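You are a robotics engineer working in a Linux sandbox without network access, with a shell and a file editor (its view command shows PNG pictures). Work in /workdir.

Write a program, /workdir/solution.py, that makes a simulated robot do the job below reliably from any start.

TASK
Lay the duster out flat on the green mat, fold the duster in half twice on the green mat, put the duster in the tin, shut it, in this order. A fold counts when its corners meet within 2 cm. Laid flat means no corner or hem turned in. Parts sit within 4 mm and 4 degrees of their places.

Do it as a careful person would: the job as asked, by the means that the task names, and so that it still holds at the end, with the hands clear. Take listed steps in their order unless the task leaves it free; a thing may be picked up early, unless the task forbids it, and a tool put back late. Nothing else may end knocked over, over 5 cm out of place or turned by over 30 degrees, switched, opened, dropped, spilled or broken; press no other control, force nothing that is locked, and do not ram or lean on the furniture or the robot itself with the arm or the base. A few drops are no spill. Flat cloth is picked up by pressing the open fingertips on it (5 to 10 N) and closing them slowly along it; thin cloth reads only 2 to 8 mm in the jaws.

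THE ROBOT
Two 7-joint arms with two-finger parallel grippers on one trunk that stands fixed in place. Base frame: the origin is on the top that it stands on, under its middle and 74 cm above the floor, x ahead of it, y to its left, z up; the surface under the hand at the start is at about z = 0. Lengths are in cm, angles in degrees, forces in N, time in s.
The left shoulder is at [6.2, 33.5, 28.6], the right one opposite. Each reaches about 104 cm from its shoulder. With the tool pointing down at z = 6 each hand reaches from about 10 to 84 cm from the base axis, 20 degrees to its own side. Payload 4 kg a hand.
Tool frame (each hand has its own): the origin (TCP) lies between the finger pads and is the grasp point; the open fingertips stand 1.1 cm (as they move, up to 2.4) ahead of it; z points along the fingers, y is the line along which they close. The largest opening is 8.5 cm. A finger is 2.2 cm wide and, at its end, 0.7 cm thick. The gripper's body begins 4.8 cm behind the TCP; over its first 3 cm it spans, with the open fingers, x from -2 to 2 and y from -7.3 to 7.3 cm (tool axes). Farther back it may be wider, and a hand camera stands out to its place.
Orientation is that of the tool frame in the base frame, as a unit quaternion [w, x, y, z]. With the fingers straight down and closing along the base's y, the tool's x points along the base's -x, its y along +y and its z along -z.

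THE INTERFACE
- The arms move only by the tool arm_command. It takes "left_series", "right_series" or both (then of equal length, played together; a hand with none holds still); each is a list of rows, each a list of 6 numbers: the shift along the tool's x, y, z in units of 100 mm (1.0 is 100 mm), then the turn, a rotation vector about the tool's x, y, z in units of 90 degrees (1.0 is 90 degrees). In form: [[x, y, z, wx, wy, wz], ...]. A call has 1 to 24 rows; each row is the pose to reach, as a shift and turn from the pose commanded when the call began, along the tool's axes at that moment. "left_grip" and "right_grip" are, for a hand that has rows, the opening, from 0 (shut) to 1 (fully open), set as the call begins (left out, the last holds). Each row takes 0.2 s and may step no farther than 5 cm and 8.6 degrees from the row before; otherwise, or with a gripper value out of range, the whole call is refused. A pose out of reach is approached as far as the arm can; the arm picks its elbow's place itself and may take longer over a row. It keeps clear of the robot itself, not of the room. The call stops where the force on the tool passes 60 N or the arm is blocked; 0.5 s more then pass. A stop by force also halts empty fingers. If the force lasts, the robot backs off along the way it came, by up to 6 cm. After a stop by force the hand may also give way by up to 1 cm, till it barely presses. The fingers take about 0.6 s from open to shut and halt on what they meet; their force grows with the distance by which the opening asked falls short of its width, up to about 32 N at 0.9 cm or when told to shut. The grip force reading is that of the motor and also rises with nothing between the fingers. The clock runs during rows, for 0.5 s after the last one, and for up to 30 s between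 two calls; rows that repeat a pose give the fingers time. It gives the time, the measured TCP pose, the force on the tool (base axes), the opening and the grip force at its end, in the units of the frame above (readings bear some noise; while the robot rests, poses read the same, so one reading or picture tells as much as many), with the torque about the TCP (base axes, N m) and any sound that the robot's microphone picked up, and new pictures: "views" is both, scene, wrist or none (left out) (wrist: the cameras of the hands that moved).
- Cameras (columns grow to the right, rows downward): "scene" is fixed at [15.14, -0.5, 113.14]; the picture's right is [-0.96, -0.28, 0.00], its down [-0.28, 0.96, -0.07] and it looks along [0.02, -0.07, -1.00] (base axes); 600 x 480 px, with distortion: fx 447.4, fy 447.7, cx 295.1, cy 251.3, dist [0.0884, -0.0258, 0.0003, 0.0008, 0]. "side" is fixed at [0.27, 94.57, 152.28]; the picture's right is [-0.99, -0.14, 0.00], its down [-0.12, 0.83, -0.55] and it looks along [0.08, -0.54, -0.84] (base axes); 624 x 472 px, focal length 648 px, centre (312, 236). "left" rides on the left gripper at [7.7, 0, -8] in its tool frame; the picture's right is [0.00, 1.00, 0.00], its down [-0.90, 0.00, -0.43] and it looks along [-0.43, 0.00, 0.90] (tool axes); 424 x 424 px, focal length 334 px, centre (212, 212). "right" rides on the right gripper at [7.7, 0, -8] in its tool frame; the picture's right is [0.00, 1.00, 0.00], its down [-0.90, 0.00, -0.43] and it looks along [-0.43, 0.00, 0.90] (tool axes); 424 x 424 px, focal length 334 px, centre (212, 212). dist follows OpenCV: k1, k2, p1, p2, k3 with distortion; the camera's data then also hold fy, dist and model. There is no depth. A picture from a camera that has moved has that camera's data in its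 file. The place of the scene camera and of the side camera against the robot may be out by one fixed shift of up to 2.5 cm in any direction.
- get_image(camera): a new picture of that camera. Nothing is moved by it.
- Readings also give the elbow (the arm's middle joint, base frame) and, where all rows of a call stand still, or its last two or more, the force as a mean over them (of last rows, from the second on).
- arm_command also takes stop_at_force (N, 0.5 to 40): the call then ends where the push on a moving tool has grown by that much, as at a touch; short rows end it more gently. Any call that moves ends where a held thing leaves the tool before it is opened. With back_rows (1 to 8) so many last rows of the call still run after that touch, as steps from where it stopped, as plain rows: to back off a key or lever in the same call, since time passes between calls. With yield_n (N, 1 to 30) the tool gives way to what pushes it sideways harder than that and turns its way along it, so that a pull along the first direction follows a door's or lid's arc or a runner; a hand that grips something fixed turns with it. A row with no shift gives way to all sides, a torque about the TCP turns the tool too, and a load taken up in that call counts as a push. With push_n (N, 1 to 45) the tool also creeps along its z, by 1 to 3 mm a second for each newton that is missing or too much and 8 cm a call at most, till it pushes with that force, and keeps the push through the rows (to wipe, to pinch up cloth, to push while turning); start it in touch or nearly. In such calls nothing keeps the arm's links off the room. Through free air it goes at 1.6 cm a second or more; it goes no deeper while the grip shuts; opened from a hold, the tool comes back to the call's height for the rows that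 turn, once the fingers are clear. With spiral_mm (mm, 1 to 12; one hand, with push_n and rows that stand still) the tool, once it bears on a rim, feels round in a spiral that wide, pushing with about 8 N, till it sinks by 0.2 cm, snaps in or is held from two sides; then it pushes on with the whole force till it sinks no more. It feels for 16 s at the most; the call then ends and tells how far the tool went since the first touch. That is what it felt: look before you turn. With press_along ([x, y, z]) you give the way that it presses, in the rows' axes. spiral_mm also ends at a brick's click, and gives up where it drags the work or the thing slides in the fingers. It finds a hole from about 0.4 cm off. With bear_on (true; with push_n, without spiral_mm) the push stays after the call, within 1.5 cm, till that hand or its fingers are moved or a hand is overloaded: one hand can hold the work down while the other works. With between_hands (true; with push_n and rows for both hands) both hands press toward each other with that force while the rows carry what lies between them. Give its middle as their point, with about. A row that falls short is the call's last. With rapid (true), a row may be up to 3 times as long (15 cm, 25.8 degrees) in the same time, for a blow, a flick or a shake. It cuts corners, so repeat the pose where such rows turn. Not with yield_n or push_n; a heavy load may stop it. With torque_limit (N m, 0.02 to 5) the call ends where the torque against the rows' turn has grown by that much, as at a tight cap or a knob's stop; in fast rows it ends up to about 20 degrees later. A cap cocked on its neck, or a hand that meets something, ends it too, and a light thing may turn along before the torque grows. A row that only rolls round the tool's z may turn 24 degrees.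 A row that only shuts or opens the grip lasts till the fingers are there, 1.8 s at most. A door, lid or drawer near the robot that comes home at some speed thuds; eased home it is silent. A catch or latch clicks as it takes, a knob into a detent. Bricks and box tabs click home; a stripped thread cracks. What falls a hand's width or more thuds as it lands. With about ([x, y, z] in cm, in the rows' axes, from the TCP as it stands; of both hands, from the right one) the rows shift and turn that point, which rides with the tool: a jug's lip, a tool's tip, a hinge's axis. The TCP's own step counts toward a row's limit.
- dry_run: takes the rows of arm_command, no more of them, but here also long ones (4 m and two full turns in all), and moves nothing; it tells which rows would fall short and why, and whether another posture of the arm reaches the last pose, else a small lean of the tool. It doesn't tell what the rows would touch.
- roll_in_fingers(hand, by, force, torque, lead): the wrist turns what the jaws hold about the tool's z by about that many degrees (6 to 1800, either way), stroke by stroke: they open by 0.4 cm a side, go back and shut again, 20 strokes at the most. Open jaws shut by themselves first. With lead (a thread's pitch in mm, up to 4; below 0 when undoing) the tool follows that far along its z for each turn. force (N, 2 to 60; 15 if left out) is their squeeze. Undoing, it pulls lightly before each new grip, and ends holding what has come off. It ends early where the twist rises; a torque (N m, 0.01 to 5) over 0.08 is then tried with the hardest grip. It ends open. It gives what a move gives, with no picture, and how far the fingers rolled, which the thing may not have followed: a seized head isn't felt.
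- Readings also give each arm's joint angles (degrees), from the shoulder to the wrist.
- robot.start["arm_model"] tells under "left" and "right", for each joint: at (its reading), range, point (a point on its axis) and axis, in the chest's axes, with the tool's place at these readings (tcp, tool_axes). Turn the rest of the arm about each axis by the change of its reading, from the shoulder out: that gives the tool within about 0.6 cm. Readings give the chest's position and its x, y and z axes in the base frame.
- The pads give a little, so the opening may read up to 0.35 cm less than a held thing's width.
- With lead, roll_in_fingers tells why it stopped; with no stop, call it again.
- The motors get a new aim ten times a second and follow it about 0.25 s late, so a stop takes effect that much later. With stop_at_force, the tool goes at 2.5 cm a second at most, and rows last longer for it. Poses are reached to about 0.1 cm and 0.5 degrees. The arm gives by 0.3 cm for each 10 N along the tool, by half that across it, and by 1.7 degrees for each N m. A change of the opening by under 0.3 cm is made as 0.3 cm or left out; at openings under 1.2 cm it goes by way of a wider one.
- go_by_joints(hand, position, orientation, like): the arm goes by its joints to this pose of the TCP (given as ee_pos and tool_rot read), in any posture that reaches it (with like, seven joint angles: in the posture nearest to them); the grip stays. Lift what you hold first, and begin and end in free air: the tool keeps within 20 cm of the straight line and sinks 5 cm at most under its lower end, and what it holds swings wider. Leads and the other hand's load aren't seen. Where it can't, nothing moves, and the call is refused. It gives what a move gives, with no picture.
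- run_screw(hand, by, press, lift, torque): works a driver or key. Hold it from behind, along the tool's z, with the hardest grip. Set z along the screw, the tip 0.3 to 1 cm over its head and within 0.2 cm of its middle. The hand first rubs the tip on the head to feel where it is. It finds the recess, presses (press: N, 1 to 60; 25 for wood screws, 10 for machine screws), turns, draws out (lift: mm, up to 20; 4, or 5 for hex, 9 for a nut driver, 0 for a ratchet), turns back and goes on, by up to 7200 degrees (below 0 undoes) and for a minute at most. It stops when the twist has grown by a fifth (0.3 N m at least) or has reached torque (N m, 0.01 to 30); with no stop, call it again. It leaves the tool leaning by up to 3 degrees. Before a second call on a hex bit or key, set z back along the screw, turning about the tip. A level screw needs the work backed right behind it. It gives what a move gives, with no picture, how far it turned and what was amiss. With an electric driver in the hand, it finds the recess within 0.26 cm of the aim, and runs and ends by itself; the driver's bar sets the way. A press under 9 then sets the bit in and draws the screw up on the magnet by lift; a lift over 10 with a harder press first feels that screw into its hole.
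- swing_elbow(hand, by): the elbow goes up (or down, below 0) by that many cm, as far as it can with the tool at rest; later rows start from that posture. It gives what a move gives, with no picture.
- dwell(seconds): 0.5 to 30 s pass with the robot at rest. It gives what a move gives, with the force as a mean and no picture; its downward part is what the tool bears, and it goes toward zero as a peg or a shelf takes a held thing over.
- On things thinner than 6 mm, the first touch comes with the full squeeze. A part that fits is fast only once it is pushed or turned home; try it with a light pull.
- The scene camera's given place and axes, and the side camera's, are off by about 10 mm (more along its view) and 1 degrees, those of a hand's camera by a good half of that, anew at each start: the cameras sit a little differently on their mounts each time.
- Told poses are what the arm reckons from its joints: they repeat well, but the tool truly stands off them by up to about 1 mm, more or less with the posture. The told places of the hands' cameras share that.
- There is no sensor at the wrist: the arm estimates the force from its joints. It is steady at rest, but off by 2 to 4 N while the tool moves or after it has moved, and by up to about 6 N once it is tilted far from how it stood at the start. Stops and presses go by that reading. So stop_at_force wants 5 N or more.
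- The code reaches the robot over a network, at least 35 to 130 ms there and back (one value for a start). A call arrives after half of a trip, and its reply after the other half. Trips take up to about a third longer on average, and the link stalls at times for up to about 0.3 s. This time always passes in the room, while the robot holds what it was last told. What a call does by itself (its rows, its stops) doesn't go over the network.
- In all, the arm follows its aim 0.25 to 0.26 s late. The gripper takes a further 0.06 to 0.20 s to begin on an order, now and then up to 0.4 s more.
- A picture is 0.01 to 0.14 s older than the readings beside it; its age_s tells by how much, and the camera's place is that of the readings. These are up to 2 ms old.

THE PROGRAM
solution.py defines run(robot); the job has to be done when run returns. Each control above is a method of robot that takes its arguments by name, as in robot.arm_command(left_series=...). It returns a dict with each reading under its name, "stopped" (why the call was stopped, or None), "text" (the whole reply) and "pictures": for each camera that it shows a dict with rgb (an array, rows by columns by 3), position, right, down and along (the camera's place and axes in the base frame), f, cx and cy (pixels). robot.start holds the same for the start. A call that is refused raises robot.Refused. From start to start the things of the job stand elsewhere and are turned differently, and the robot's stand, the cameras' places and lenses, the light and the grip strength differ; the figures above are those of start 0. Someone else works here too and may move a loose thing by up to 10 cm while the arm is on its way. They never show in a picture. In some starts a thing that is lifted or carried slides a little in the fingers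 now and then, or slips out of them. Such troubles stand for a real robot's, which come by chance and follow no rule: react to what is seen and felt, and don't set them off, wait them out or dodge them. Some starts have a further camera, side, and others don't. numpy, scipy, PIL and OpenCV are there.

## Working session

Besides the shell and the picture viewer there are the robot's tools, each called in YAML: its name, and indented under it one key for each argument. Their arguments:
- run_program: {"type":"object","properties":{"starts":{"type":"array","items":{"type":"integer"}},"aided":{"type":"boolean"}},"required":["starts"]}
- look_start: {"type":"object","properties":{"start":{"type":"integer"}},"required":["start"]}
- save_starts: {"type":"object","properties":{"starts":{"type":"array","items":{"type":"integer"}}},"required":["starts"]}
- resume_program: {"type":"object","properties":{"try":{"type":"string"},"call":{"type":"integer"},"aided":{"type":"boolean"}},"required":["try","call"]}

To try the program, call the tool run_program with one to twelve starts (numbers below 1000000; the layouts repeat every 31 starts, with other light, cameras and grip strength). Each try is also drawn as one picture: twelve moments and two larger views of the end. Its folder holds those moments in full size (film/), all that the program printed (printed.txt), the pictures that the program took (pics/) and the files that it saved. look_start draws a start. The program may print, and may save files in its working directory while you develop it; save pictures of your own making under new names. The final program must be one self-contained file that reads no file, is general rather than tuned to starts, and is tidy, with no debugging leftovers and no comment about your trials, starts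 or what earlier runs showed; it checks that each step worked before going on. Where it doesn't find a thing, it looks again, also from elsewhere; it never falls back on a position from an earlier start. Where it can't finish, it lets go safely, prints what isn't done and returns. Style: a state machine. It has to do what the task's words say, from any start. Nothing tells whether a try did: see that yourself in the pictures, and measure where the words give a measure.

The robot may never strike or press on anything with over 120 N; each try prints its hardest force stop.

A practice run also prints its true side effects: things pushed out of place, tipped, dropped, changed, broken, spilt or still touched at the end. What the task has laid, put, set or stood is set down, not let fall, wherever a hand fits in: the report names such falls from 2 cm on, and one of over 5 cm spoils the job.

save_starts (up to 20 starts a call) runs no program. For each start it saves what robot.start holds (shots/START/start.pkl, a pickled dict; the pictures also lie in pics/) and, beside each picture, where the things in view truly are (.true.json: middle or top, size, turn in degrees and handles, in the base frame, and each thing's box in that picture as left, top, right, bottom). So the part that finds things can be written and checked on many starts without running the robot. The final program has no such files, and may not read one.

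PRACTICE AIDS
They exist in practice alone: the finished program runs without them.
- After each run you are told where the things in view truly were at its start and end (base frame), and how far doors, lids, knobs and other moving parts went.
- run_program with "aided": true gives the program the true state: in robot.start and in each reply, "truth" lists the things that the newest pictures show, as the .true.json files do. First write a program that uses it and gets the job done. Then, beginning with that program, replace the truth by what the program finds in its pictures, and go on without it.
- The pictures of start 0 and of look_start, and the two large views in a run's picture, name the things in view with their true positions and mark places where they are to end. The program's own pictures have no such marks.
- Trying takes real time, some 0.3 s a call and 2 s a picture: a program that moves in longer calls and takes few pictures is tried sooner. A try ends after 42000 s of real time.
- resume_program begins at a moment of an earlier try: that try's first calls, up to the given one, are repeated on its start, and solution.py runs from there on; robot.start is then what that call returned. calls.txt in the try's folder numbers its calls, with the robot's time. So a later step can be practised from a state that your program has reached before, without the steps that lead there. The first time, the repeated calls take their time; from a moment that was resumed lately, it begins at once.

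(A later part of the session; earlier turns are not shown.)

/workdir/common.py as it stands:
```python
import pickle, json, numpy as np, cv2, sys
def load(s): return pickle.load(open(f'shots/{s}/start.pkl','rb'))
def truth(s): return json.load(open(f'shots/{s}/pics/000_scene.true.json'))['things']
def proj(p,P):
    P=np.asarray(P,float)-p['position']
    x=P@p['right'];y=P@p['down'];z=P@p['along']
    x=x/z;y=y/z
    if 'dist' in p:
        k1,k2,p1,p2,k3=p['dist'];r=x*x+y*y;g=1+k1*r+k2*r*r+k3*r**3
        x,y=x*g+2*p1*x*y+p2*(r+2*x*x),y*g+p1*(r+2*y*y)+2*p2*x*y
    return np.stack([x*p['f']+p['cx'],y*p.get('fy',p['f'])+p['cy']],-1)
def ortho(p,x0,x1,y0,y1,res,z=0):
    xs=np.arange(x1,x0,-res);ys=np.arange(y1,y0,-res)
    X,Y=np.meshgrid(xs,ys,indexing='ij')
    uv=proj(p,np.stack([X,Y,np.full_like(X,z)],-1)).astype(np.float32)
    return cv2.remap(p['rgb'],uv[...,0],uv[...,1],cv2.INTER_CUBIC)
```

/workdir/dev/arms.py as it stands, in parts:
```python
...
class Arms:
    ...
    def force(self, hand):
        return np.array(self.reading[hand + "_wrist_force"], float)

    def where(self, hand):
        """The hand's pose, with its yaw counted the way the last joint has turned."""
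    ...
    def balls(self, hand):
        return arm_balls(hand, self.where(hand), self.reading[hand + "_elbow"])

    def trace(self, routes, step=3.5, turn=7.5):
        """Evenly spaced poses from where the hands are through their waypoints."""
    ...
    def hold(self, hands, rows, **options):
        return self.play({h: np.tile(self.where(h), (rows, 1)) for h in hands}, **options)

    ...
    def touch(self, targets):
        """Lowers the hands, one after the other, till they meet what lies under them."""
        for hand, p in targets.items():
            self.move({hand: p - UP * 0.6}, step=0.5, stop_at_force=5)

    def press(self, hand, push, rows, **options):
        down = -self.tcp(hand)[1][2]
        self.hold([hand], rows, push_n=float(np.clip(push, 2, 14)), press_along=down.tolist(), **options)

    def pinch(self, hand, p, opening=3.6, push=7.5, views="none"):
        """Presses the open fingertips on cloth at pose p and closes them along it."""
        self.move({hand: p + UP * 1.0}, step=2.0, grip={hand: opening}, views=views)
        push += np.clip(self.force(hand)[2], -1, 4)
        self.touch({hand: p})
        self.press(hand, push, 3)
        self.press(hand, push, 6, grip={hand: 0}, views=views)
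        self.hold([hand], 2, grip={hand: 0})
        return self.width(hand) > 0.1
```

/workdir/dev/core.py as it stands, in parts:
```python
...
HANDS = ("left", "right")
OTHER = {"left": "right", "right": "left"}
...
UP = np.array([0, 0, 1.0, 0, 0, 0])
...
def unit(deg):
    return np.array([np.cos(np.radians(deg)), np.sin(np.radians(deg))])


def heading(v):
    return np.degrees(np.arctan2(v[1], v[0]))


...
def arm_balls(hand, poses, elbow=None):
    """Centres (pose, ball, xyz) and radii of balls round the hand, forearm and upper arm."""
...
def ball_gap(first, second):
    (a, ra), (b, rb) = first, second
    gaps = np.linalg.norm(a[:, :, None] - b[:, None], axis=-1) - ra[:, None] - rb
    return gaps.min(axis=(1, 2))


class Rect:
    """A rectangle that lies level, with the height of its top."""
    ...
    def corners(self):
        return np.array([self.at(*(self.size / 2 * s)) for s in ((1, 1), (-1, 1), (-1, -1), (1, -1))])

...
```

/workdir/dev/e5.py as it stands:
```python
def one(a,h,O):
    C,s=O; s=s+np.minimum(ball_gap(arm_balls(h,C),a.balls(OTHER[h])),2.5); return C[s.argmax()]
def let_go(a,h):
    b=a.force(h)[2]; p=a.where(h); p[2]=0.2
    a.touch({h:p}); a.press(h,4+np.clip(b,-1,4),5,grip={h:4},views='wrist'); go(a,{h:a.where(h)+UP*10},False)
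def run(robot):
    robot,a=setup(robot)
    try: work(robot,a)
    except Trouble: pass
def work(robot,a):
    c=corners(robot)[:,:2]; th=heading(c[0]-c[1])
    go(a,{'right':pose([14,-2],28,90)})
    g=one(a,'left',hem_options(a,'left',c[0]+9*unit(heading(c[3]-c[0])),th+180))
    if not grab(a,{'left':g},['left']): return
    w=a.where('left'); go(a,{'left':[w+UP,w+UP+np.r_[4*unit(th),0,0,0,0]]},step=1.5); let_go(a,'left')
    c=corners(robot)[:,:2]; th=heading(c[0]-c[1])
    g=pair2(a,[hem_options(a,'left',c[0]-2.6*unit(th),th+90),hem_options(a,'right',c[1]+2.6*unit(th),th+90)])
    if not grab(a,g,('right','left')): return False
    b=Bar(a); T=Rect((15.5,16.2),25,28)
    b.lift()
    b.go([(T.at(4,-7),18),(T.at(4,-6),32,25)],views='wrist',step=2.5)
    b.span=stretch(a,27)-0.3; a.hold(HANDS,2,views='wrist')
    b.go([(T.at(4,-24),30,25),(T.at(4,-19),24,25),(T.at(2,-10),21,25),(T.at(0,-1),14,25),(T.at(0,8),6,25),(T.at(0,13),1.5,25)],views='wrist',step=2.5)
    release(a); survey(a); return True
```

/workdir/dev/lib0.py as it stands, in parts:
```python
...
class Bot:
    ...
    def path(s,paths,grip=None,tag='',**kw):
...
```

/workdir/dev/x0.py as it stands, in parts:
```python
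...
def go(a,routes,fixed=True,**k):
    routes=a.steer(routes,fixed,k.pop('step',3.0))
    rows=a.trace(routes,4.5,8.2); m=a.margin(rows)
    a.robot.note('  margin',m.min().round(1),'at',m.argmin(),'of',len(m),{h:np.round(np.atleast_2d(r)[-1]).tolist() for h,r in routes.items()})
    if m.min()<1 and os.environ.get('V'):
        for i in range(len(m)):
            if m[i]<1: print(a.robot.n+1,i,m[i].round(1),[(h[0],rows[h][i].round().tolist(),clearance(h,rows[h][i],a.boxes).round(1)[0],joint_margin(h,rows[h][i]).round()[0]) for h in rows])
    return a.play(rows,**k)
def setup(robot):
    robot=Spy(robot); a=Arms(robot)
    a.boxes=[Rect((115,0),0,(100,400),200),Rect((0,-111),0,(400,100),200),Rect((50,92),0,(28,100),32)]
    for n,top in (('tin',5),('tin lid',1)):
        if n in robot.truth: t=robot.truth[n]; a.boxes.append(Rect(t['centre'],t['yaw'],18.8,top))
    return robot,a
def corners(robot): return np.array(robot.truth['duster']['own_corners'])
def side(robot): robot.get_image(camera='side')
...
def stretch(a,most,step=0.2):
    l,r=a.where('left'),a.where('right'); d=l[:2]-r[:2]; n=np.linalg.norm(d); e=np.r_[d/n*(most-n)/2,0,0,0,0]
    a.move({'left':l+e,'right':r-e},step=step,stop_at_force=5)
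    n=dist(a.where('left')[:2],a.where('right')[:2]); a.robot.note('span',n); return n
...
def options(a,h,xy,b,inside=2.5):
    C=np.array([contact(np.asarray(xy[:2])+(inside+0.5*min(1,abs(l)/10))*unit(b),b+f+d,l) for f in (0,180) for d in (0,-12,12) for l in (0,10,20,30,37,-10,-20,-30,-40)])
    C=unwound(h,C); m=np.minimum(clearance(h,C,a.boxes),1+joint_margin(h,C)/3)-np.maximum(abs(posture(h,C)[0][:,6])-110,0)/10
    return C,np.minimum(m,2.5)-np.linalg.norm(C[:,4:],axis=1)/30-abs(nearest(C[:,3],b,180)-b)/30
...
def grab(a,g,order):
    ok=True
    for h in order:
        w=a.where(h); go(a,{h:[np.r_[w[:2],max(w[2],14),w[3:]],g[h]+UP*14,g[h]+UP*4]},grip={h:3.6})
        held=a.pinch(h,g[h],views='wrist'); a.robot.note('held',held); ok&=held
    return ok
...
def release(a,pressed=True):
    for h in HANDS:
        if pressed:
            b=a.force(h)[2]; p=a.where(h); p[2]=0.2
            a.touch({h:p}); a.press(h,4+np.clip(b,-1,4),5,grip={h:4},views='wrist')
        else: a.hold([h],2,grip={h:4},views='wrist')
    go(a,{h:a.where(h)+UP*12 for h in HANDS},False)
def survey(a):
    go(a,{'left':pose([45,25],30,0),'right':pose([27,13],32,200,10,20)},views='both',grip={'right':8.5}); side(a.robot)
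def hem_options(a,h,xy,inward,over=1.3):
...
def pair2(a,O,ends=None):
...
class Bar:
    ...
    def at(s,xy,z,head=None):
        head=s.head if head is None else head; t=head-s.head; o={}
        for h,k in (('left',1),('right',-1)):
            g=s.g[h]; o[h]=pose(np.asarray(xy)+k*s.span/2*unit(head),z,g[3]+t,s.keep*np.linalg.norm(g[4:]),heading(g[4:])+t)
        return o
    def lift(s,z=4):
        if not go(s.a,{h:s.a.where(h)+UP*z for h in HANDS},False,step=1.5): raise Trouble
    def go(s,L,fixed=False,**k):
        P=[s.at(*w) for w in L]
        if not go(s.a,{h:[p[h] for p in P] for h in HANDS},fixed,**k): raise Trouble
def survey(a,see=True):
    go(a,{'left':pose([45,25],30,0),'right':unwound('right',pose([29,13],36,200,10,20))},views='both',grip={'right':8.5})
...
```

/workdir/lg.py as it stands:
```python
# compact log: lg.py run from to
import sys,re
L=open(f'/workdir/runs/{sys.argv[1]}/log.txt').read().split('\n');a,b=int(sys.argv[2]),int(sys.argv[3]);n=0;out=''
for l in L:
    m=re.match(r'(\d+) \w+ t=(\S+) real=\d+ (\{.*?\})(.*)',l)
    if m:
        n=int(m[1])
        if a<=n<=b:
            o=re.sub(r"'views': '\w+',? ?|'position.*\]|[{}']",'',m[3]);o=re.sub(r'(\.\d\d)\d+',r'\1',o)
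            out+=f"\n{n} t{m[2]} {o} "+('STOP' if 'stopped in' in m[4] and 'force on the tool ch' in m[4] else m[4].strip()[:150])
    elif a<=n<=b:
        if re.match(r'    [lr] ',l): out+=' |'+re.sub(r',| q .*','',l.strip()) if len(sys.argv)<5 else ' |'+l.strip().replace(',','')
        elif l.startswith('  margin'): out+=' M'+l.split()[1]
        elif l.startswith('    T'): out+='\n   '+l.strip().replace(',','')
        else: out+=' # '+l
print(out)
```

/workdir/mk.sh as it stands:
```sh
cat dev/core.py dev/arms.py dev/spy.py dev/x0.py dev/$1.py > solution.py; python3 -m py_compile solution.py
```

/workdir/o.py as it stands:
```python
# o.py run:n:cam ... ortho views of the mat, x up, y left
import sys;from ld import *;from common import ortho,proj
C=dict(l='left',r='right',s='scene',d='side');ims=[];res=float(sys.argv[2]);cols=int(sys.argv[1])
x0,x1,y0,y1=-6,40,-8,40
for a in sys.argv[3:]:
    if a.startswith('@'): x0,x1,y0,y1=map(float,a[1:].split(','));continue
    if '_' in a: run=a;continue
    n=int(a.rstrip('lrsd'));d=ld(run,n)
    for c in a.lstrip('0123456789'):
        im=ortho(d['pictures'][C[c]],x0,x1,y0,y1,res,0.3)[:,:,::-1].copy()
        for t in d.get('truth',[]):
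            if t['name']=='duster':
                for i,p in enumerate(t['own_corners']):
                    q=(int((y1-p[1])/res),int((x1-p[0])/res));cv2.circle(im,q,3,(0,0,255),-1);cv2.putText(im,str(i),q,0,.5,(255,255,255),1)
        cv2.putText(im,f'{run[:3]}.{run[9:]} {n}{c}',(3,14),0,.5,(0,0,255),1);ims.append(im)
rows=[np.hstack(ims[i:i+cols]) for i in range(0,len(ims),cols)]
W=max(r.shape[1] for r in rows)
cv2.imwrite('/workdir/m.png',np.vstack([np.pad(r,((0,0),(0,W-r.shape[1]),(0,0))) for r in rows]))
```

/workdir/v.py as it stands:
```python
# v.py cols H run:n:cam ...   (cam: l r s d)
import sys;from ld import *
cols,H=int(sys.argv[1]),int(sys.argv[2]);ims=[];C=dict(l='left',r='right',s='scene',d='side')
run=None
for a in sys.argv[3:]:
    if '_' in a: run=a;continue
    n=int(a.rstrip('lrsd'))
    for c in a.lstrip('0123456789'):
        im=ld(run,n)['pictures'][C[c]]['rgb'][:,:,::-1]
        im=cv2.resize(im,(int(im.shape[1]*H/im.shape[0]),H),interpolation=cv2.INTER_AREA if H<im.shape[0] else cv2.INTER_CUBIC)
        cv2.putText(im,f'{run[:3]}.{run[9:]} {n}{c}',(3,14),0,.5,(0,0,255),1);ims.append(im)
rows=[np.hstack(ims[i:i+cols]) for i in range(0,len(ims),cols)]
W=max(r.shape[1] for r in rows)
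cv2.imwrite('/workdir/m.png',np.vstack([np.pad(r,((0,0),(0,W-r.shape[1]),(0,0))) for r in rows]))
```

View /workdir/m.png

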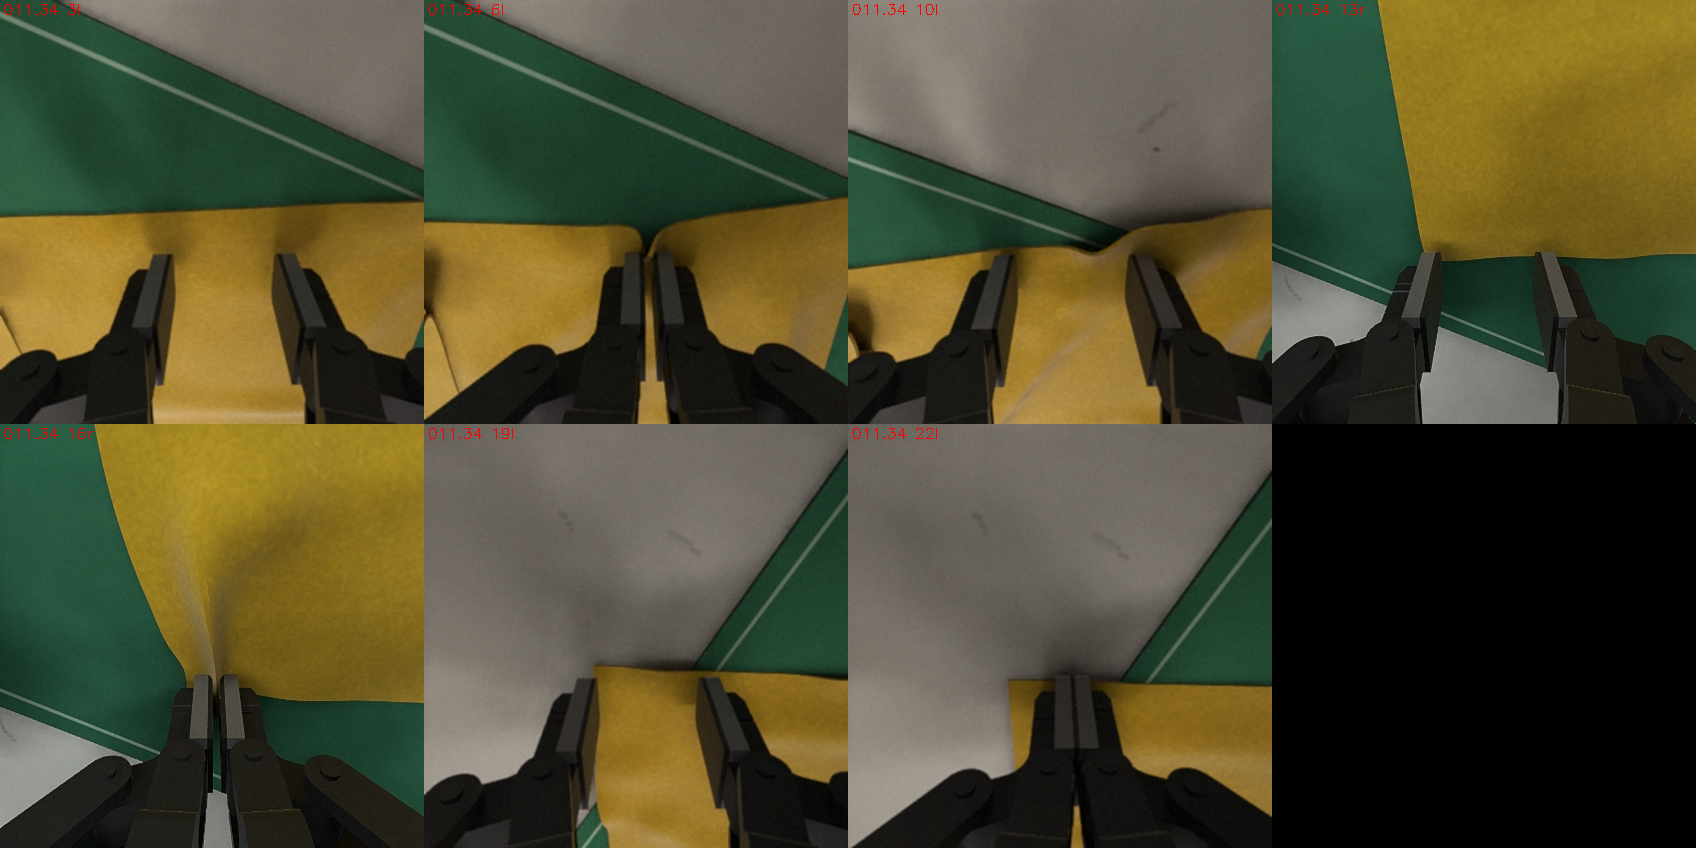

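```bash
cd /workdir; python3 - <<'E'
s=open('dev/e5.py').read()
s=s.replace("4*unit(th)","5.5*unit(th)+[0,1.0]")
s=s.replace("""    if not grab(a,g,('right','left')): return False
""","""    if not grab(a,g,['right']): return False
    go(a,{'right':a.where('right')+np.r_[2.2*unit(th),1.5,0,0,0]},step=1.5,views='both')
    c=corners(robot)[:,:2]; g['left']=one(a,'left',hem_options(a,'left',c[0]-2.6*unit(th),th+90))
    if not grab(a,g,['left']): return False
""")
open('dev/e5.py','w').write(s)
s=open('dev/arms.py').read()
s=s.replace("""        self.hold([hand], 2, grip={hand: 0})
""","")
open('dev/arms.py','w').write(s)
E
sh mk.sh e5; python3 dev/fake.py 009_start34 27
```

```text
Traceback (most recent call last):
  File "/workdir/dev/fake.py", line 26, in <module>
    st=ld(sys.argv[1],int(sys.argv[2])); os.makedirs('/workdir/runs/fake_start3',exist_ok=True); os.chdir('/workdir/runs/fake_start3'); S.run(Fake(st,S))
                                                                                                                                        ~~~~~^^^^^^^^^^^^
  File "/workdir/solution.py", line 447, in run
    try: work(robot,a)
         ~~~~^^^^^^^^^
  File "/workdir/solution.py", line 462, in work
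    b.lift()
    ~~~~~~^^
  File "/workdir/solution.py", line 433, in lift
    if not go(s.a,{h:s.a.where(h)+UP*z for h in HANDS},False,step=1.5): raise Trouble
           ~~^^^^^^^^^^^^^^^^^^^^^^^^^^^^^^^^^^^^^^^^^^^^^^^^^^^^^^^^^
  File "/workdir/solution.py", line 354, in go
    return a.play(rows,**k)
           ~~~~~~^^^^^^^^^^
  File "/workdir/solution.py", line 254, in play
    self.reading = self.robot.arm_command(views=views if part[-1] == count - 1 else "none", **call, **options)
                   ~~~~~~~~~~~~~~~~~~~~~~^^^^^^^^^^^^^^^^^^^^^^^^^^^^^^^^^^^^^^^^^^^^^^^^^^^^^^^^^^^^^^^^^^^^^
  File "/workdir/solution.py", line 329, in f
    try: r=getattr(s._r,name)(**k)
           ~~~~~~~~~~~~~~~~~~^^^^^
  File "/workdir/dev/fake.py", line 16, in arm_command
    if np.linalg.norm(np.diff(z[:,:3],axis=0),axis=1).max()>.5*m or np.degrees((Q[:-1].inv()*Q[1:]).magnitude()).max()>8.6*m: raise s.Refused('step')
                                                                                                                              ^^^^^^^^^^^^^^^^^^^^^^^
Fake.Refused: step
```

resume_program:
  try: "009_start34"
  call: 27
  aided: true

```text
start 34: the program ran to its end; ended at 157 s after 33 calls; force stops 0; side effects: pc cloth is still touched; picture: runs/012_start34/film.png
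truly, at the start (base frame, cm): duster middle [9.8, -16.3, 1.7], its own corners [[6.0, -12.4, 0.1], [7.4, -27.2, 0.3], [13.6, -26.5, 0.1], [16.1, -3.4, 0.2]], 40% lying open; green mat top [15.0, 17.0, 0.2], turned -90.0 degrees; tin top [40.0, -9.5, 0.4], turned 107.0 degrees; tin middle [40.0, -9.5, 2.5], turned 107.0 degrees; tin lid middle [31.8, -34.5, 1.8], turned 77.0 degrees
truly, at the end (base frame, cm): duster middle [12.7, 20.1, 0.4], its own corners [[21.5, 33.2, 0.5], [0.4, 22.1, 0.8], [5.2, 2.7, 0.4], [30.5, 13.7, 0.5]], 87% lying open; green mat top [15.0, 17.0, 0.2], turned -90.0 degrees; tin top [40.0, -9.5, 0.4], turned 107.0 degrees; tin middle [40.0, -9.5, 2.5], turned 107.0 degrees; tin lid middle [31.8, -34.5, 1.8], turned 77.0 degrees; new screen middle [24.0, 46.5, 1.3], turned -90.0 degrees; screen rest middle [23.5, 46.5, 0.6], turned -90.0 degrees
```

```bash
cd /workdir; python3 lg.py 012_start34 12 60; ls runs/012_start34/*.pkl | xargs -n1 basename | tr '\n' ' '
```

```text
12 t107.9 right_grip: 0.42  |r [18.06 3.44 3.64] F [-1.9 -0.9 0.2] w 3.63 0.0
   T [[38.7 16.2 0.1] [15.9 1.9 0.3] [2.8 20.1 2.3] [26.7 27.7 1.9]] top 2.4 open 0.76
13 t109.4 stop_at_force: 5 STOP |r [17.98 3.46 2.66] F [-0.6 -0.7 1.5] w 3.63 0.2
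14 t110.6 push_n: 7.7  |r [17.99 3.46 2.63] F [-1.1 -2.1 7.9] w 3.63 0.5
15 t117.2 right_grip: 0.0, push_n: 7.7  |r [17.96 3.58 2.76] F [-1.1 -0.8 7.7] w 0.23 12.4
   T [[38.6 15.4 0.1] [17.1 2.8 0.2] [2.8 20.2 2.3] [26.7 27.7 1.9]] top 2.4 open 0.76 # held True M4.7
16 t118.2   |r [19.87 4.63 4.02] F [-1.6 -1.1 0.0] w 0.23 11.5
   T [[38.6 15.4 0.1] [19.4 4.0 0.3] [2.8 20.1 2.2] [26.7 27.7 1.9]] top 2.9 open 0.73 M5.1
17 t122.2 left_grip: 0.42  |l [36.26 14.17 6.62] F [-0.1 -0.4 0.0] w 3.63 0.0
18 t123.3 left_grip: 0.42  |l [36.29 14.18 3.58] F [-0.1 0.3 -0.9] w 3.63 0.0
   T [[38.6 15.4 0.1] [19.4 4.0 0.3] [2.8 20.1 2.2] [26.7 27.7 1.9]] top 2.9 open 0.73
19 t124.8 stop_at_force: 5 STOP |l [36.3 14.19 2.55] F [0.3 0.1 2.3] w 3.63 0.0
20 t126.0 push_n: 6.6  |l [36.32 14.19 2.51] F [-0.4 0.5 8.4] w 3.63 1.0
21 t129.0 left_grip: 0.0, push_n: 6.6  |l [36.29 14.16 2.56] F [-1.0 -0.3 5.4] w 0.23 27.4
   T [[37.4 14.5 0.0] [19.4 4.0 0.3] [3.1 19.9 2.2] [26.7 27.8 1.9]] top 2.8 open 0.72 # held True M4.9
22 t130.3   |l [36.28 14.23 6.3] F [-0.9 0.5 0.7] w 0.21 27.9 |r [19.84 4.63 8.06] F [-1.7 0.6 -1.1] w 0.23 12.3 M4.8
23 t133.7   |l [30.35 16.49 34.37] F [-0.4 0.2 -0.4] w 0.21 28.0 |r [13.1 8.46 34.29] F [-1.5 -1.3 -1.9] w 0.23 12.3
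   T [[31.0 16.6 30.8] [13.3 8.2 30.4] [7.5 8.7 8.4] [31.6 21.3 8.1]] top 33.2 open 0.18
24 t135.2 stop_at_force: 5 STOP |l [30.76 16.63 34.26] F [-2.4 -0.6 0.2] w 0.21 28.0 |r [12.75 8.26 34.21] F [1.6 -0.3 -0.2] w 0.23 13.0 # span 19.848476535342787
25 t136.3   |l [30.76 16.63 34.27] F [-2.4 -0.7 0.2] w 0.21 27.7 |r [12.76 8.27 34.2] F [1.6 -0.3 -0.3] w 0.23 12.2
   T [[31.5 16.8 30.8] [13.0 8.0 30.3] [7.5 8.1 8.3] [32.0 20.1 7.9]] top 33.1 open 0.15 M2.1
26 t141.1   |l [30.44 12.14 23.29] F [0.4 -0.6 0.6] w 0.21 27.4 |r [12.58 3.9 23.29] F [-0.2 0.3 -0.5] w 0.23 12.4
27 t144.7   |l [19.82 31.51 3.41] F [-2.4 -0.9 0.4] w 0.21 27.6 |r [1.79 22.97 3.6] F [1.3 -1.2 -1.2] w 0.23 12.2
   T [[19.9 32.6 0.8] [0.9 23.3 0.3] [5.2 2.4 0.4] [30.7 13.2 0.5]] top 3.1 open 0.85
28 t146.0 stop_at_force: 5 STOP |l [19.82 31.47 2.94] F [-0.4 -1.1 3.0] w 0.21 27.4
29 t148.0 left_grip: 0.47, push_n: 4.4  |l [19.88 31.54 2.93] F [-1.5 2.7 3.2] w 4.12 0.0
   T [[21.4 33.1 0.5] [0.8 23.3 0.3] [5.2 2.6 0.4] [30.6 13.2 0.5]] top 3.1 open 0.87
30 t149.3 stop_at_force: 5 STOP |r [1.83 22.97 2.91] F [0.7 -1.6 0.0] w 0.23 12.1
31 t151.4 right_grip: 0.47, push_n: 3.0  |r [1.75 22.96 2.93] F [1.5 -2.2 3.2] w 4.12 0.3
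   T [[21.6 33.2 0.5] [0.5 22.3 0.7] [5.2 2.7 0.4] [30.5 13.7 0.5]] top 2.8 open 0.87 M2.2
32 t153.4   |l [19.9 31.49 14.95] F [0.2 0.3 0.1] w 4.0 0.0 |r [1.81 22.65 14.72] F [-0.6 -1.6 -2.6] w 4.05 0.1 M2.3
33 t156.8 right_grip: 1.0  |l [45.0 25.07 32.22] F [-0.6 -0.6 0.1] w 4.0 0.0 |r [29.29 13.22 38.18] F [-1.8 -0.7 -0.5] w 8.51 0.0
   T [[21.5 33.2 0.5] [0.4 22.1 0.8] [5.2 2.7 0.4] [30.5 13.7 0.5]] top 2.8 open 0.87 # 
r000.pkl r003.pkl r006.pkl r009.pkl r012.pkl r015.pkl r016.pkl r018.pkl r021.pkl r023.pkl r025.pkl r027.pkl r029.pkl r031.pkl r033.pkl 
```

```bash
cd /workdir; python3 v.py 5 360 012_start34 16r 18l 21l 25lr 27lr 29l 31r 33r; cp m.png m0.png;  python3 o.py 3 0.077 012_start34 33rs; python3 -c "
import cv2,numpy as np
a,b=cv2.imread('m0.png'),cv2.imread('m.png');W=max(a.shape[1],b.shape[1])
cv2.imwrite('m.png',np.vstack([np.pad(r,((0,0),(0,W-r.shape[1]),(0,0))) for r in (a,b)]))"
```

```text
(no output)
```

View /workdir/m.png

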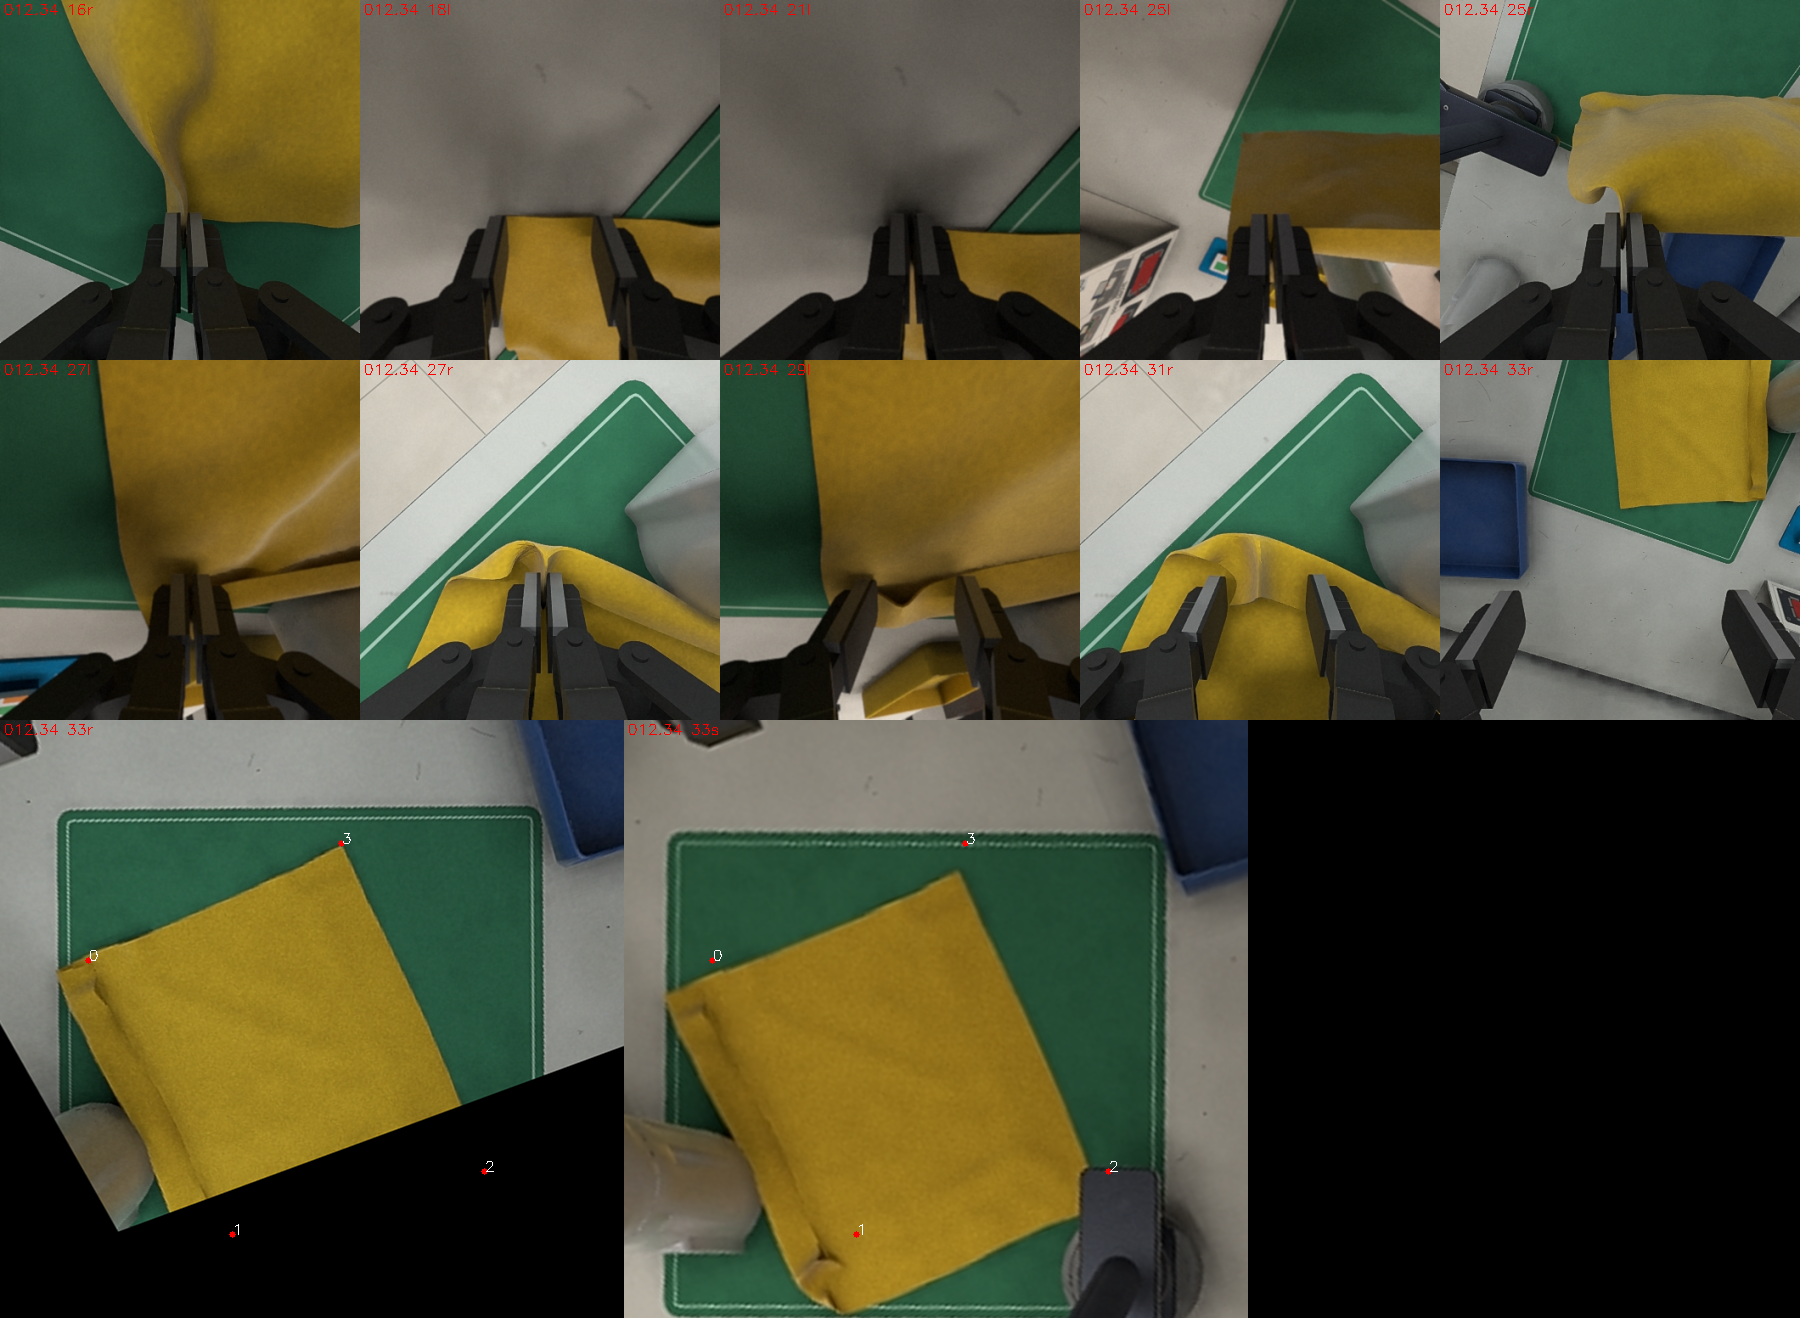

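```bash
cd /workdir; python3 - <<'E'
s=open('dev/x0.py').read()
s=s.replace("rows=a.trace(routes,4.5,8.2)","rows=a.trace(routes,4.5,7.9)")
s+='''def one(a,h,O):
    C,s=O; s=s+np.minimum(ball_gap(arm_balls(h,C),a.balls(OTHER[h])),2.5); return C[s.argmax()]
def let_go(a,h):
    b=a.force(h)[2]; p=a.where(h); p[2]=0.2
    a.touch({h:p}); a.press(h,4+np.clip(b,-1,4),5,grip={h:4},views='wrist'); go(a,{h:a.where(h)+UP*10},False)
def run(robot):
    robot,a=setup(robot)
    try: work(robot,a)
    except Trouble: pass
'''
open('dev/x0.py','w').write(s)
E
cat > dev/e4.py <<'E'
def work(robot,a):
    c=corners(robot)[:,:2]; i,j=0,1; th=heading(c[i]-c[j])
    g=pair2(a,[options(a,'left',c[i],th+135,2.3),options(a,'right',c[j],th+45,2.3)])
    if not grab(a,g,['right']): return False
    go(a,{'right':a.where('right')+np.r_[2.2*unit(th),1.5,0,0,0]},step=1.5,views='both')
    c=corners(robot)[:,:2]; g['left']=one(a,'left',options(a,'left',c[i],th+135,2.3))
    if not grab(a,g,['left']): return False
    b=Bar(a); T=Rect((16.3,15.8),28,28); H=28
    b.lift(3)
    b.go([(T.at(3,-7),18),(T.at(3,-5),32,H)],views='wrist',step=2.5)
    b.span=stretch(a,28)-0.3
    b.go([(T.at(3,-14),30,H),(T.at(3,-9),22,H),(T.at(0,0),19,H),(T.at(0,13),18,H)],views='wrist',step=2.5)
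    b.go([(T.at(0,15),23,H),(T.at(0,14.5),29,H)],step=2); a.hold(HANDS,3,views='wrist')
    b.go([(T.at(0,14),26.5,H),(T.at(0,7),23,H),(T.at(0,0),18,H),(T.at(0,-8),9,H),(T.at(0,-12.9),3,H),(T.at(0,-12.3),1.5,H)],step=2,views='wrist')
    release(a); survey(a); return True
E
sh mk.sh e4; V=1 python3 dev/fake.py 009_start34 27 | sed 's/np.float64//g; s/\.0//g'
```

```text
1 23 0.8 [('r', [9, 3, 12, 34, 25, 36], (0.8), (19))]
1 24 1 [('r', [9, 3, 10, 34, 23, 40], (1), (18))]
19 20 0.5 [('l', [31, 17, 12, -17, 0, 8], (15), (12)), ('r', [7, 4, 12, 73, 16, 30], (0.5), (29))]
19 21 0.3 [('l', [31, 17, 11, -17, 1, 8], (14.6), (12)), ('r', [7, 4, 11, 66, 18, 31], (0.3), (29))]
19 22 0.1 [('l', [32, 17, 11, -17, 1, 8], (14.1), (13)), ('r', [7, 4, 11, 59, 20, 31], (0.1), (28))]
19 23 0.1 [('l', [32, 16, 10, -17, 2, 8], (13.7), (14)), ('r', [7, 3, 10, 53, 22, 32], (0.1), (28))]
19 24 0.1 [('l', [32, 16, 10, -17, 4, 8], (13), (16)), ('r', [8, 3, 10, 45, 23, 32], (0.1), (29))]
19 25 0.3 [('l', [32, 15, 9, -17, 6, 8], (12.3), (18)), ('r', [8, 2, 9, 38, 24, 32], (0.3), (30))]
19 26 0.9 [('l', [33, 14, 8, -17, 8, 8], (10.8), (20)), ('r', [8, 1, 8, 33, 24, 32], (0.9), (32))]
```

```bash
cd /workdir; sed -i 's/Rect((16.3,15.8),28,28); H=28/Rect((17.3,16.2),30,28); H=30/' dev/e4.py; sh mk.sh e4; V=1 python3 dev/fake.py 009_start34 27 | sed 's/np.float64//g; s/\.0//g'
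```

```text
1 23 0.8 [('r', [9, 3, 12, 34, 25, 36], (0.8), (19))]
1 24 1 [('r', [9, 3, 10, 34, 23, 40], (1), (18))]
19 23 0.9 [('l', [33, 18, 11, -15, 1, 0], (14.5), (17)), ('r', [9, 4, 11, 45, 20, 28], (0.9), (31))]
19 24 0.9 [('l', [33, 17, 10, -15, 2, 0], (14.1), (18)), ('r', [9, 3, 10, 40, 22, 30], (0.9), (29))]
```

resume_program:
  try: "009_start34"
  call: 27
  aided: true

```text
start 34: the program ran to its end; ended at 146 s after 26 calls; force stops 0; side effects: none; picture: runs/013_start34/film.png
truly, at the start (base frame, cm): duster middle [9.8, -16.3, 1.7], its own corners [[6.0, -12.4, 0.1], [7.4, -27.2, 0.3], [13.6, -26.5, 0.1], [16.1, -3.4, 0.2]], 40% lying open; green mat top [15.0, 17.0, 0.2], turned -90.0 degrees; tin top [40.0, -9.5, 0.4], turned 107.0 degrees; tin middle [40.0, -9.5, 2.5], turned 107.0 degrees; tin lid middle [31.8, -34.5, 1.8], turned 77.0 degrees
truly, at the end (base frame, cm): duster middle [27.6, 24.9, 1.5], its own corners [[37.1, 8.5, 0.1], [24.2, 30.8, 1.8], [28.1, 25.9, 1.0], [27.3, 33.0, 0.3]], 30% lying open; green mat top [15.0, 17.0, 0.2], turned -90.0 degrees; tin top [40.0, -9.5, 0.4], turned 107.0 degrees; tin middle [40.0, -9.5, 2.5], turned 107.0 degrees; tin lid middle [31.8, -34.5, 1.8], turned 77.0 degrees; new screen middle [24.0, 46.5, 1.3], turned -90.0 degrees; screen rest middle [23.5, 46.5, 0.6], turned -90.0 degrees
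```

```bash
cd /workdir; python3 lg.py 013_start34 0 60 | sed 's/F \[[^]]*\]//g'; ls runs/013_start34/*.pkl | xargs -n1 basename | tr '\n' ' '
```

```text
   T [[33.6 12.0 0.3] [8.2 0.8 0.3] [0.5 18.9 1.2] [24.4 27.4 2.1]] top 2.7 open 0.79 # pair 2.5 0.9 4.2 [ 31.  13.   0. -21.   0.  -0.] [ 9.  3.  1. 69. 13. 34.] M0.8
1 t84.6 right_grip: 0.42  |r [13.47 6.09 20.66]  w 3.63 0.0
2 t88.2 right_grip: 0.42  |r [9.49 3.97 6.66]  w 3.63 0.0
3 t89.2 right_grip: 0.42  |r [9.49 4.06 3.74]  w 3.63 0.2
   T [[33.6 12.0 0.3] [8.2 0.8 0.3] [0.5 18.9 1.2] [24.4 27.4 2.1]] top 2.7 open 0.79
4 t90.7 stop_at_force: 5 STOP |r [9.45 4.09 2.81]  w 3.63 0.1
5 t91.9 push_n: 6.5  |r [9.45 4.16 2.74]  w 3.68 1.0
6 t98.5 right_grip: 0.0, push_n: 6.5  |r [9.48 4.25 2.81]  w 0.21 9.1
   T [[32.5 10.8 0.3] [8.1 0.9 1.2] [0.3 19.0 1.4] [24.4 26.9 2.0]] top 2.7 open 0.76 # held True M3.5
7 t99.5   |r [11.5 5.02 3.94]  w 0.21 7.9
   T [[32.6 10.9 0.3] [9.1 2.2 1.9] [0.3 18.9 1.4] [24.4 26.9 2.0]] top 2.6 open 0.74 M3.3
8 t103.0 left_grip: 0.42  |l [29.46 12.2 6.63]  w 3.61 0.1
9 t104.1 left_grip: 0.42  |l [29.61 11.98 3.66]  w 3.61 0.0
   T [[32.6 10.9 0.3] [9.1 2.2 1.9] [0.3 19.0 1.4] [24.4 26.9 2.0]] top 2.6 open 0.74
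10 t105.5 stop_at_force: 5 STOP |l [29.46 12.08 2.81]  w 3.61 0.3
11 t106.7 push_n: 7.9  |l [29.47 12.09 2.77]  w 3.63 0.7
12 t109.9 left_grip: 0.0, push_n: 7.9  |l [29.74 12.14 2.86]  w 0.23 27.5
   T [[32.8 11.1 0.7] [9.1 2.2 1.8] [0.2 19.1 1.5] [24.4 25.8 2.1]] top 2.6 open 0.71 # held True M2.4
13 t111.0   |l [29.57 12.09 5.52]  w 0.23 27.7 |r [11.46 5.02 6.89]  w 0.21 8.7 M1.9
14 t114.6   |l [31.08 18.58 34.35]  w 0.23 27.5 |r [13.62 8.32 34.32]  w 0.16 7.8
   T [[34.5 17.7 32.7] [12.1 7.2 30.5] [10.4 7.8 7.7] [35.0 17.2 7.5]] top 33.3 open 0.18
15 t116.6 stop_at_force: 5 stopped in row 8 (right hand): the held thing left the tool; the commanded pose is now the measured one |l [32.45 19.27 34.28]  w 0.23 28.0 |r [12.34 7.61 34.3]  w 0.0 0.1 # span 23.260831766995185 M2.0
16 t121.5   |l [20.7 33.12 20.3]  w 0.23 28.0 |r [0.8 20.84 20.08]  w 0.0 0.2
   T [[24.1 32.3 18.6] [27.9 22.7 3.3] [30.9 24.1 0.3] [31.8 24.1 1.9]] top 19.2 open 0.22 M2.0
17 t124.4   |l [19.4 34.2 31.23]  w 0.23 27.8 |r [0.15 22.68 31.3]  w 0.0 0.1
18 t125.6   |l [19.41 34.2 31.19]  w 0.23 27.5 |r [0.18 22.69 31.25]  w 0.0 0.1
   T [[23.1 33.5 30.7] [22.3 30.1 4.7] [26.7 25.0 3.3] [24.8 32.3 4.9]] top 30.7 open 0.12 M1.8
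19 t130.3   |l [29.0 19.03 16.36]  w 0.23 28.0 |r [9.0 7.34 16.54]  w 0.0 0.0
20 t133.7   |l [33.45 11.25 3.88]  w 0.23 27.6 |r [14.42 -0.15 3.59]  w 0.0 0.1
   T [[36.9 10.5 2.5] [24.2 30.8 1.8] [28.1 25.9 1.0] [27.3 33.0 0.3]] top 4.5 open 0.28
21 t134.9 stop_at_force: 5 STOP |l [33.49 11.26 3.53]  w 0.23 27.6
22 t137.0 left_grip: 0.47, push_n: 4.2  |l [33.49 11.27 2.83]  w 4.05 0.1
   T [[37.3 8.9 0.8] [24.2 30.8 1.8] [28.1 25.9 1.0] [27.3 33.0 0.3]] top 4.6 open 0.3
23 t138.3 stop_at_force: 5 STOP |r [14.51 -0.11 2.69]  w 0.0 0.0
24 t140.3 right_grip: 0.47, push_n: 3.0  |r [14.51 -0.19 2.34]  w 4.21 0.1
   T [[37.3 8.9 0.8] [24.2 30.8 1.8] [28.1 25.9 1.0] [27.3 33.0 0.3]] top 4.6 open 0.3 M2.5
25 t141.7   |l [33.43 11.27 14.89]  w 4.05 0.1 |r [14.46 -0.14 14.26]  w 4.0 0.0 M2.4
26 t145.8 right_grip: 1.0  |l [45.06 25.03 32.29]  w 4.05 0.0 |r [29.49 13.29 38.15]  w 8.51 0.1
   T [[37.1 8.5 0.1] [24.2 30.8 1.8] [28.1 25.9 1.0] [27.3 33.0 0.3]] top 4.6 open 0.3 # 
r000.pkl r003.pkl r006.pkl r007.pkl r009.pkl r012.pkl r014.pkl r016.pkl r018.pkl r020.pkl r022.pkl r024.pkl r026.pkl 
```

```bash
cd /workdir; python3 v.py 4 424 013_start34 3r 6r 7r 14r 9l 12l 14l 26s
```

```text
(no output)
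```

View /workdir/m.png

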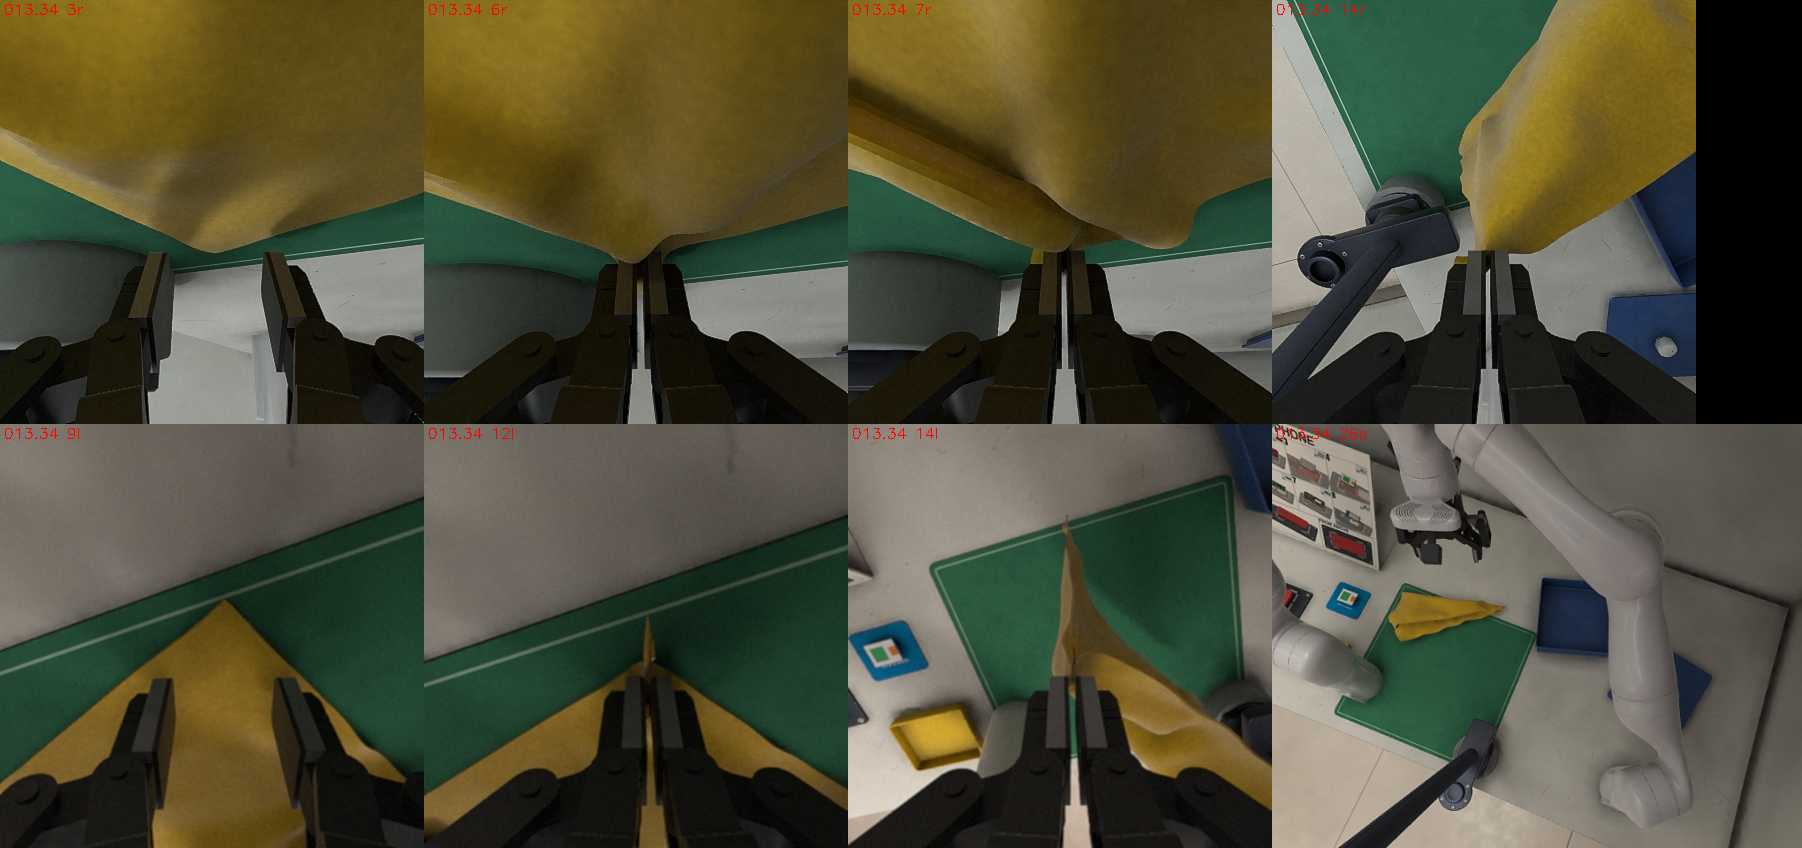

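```bash
cd /workdir; cat > t3.py <<'E'
from common import *
sys.path.insert(0,'.');import solution as S
k=9;im=np.full((80*k,110*k,3),255,np.uint8)
P=lambda p:(int((50-p[1])*k),int((66-p[0])*k))
poly=lambda c,col,w=1:cv2.polylines(im,[np.array([P(p) for p in c])],True,col,w,cv2.LINE_AA)
for x in range(-10,70,10): cv2.line(im,P((x,50)),P((x,-60)),(220,220,220));cv2.putText(im,str(x),P((x,50)),0,.4,(0,0,0))
for y in range(-60,51,10): cv2.line(im,P((66,y)),P((-14,y)),(220,220,220));cv2.putText(im,str(y),P((-13,y)),0,.4,(0,0,0))
poly(S.Rect((15,17),0,(36.6,37.6)).corners(),(0,150,0),2)
for c,r in(((0,0),5.3),((6,33),4.6),((6,-33),4.6),((6,33),25),((6,-33),25)): cv2.circle(im,P(c),int(r*k),(90,90,90),1)
poly([(7.5,3),(7.5,-3),(-10,-3),(-10,3)],(90,90,90))
for s in range(31):
    for t in truth(s):
        if t['name']=='tin' and 'centre' in t: poly(S.Rect(t['centre'],t['yaw'],18.6).corners(),(255,100,0)); cv2.putText(im,str(s),P(t['centre']),0,.4,(200,0,0))
        if t['name']=='tin lid': cv2.putText(im,str(s),P(t['centre']),0,.4,(200,0,200))
        if t['name']=='duster':
            for i,c in enumerate(t['own_corners']): cv2.circle(im,P(c),3,[(0,0,0),(0,200,255),(0,0,255),(0,160,0)][i],-1)
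cv2.imwrite('m.png',im)
E
python3 t3.py
```

```text
(no output)
```

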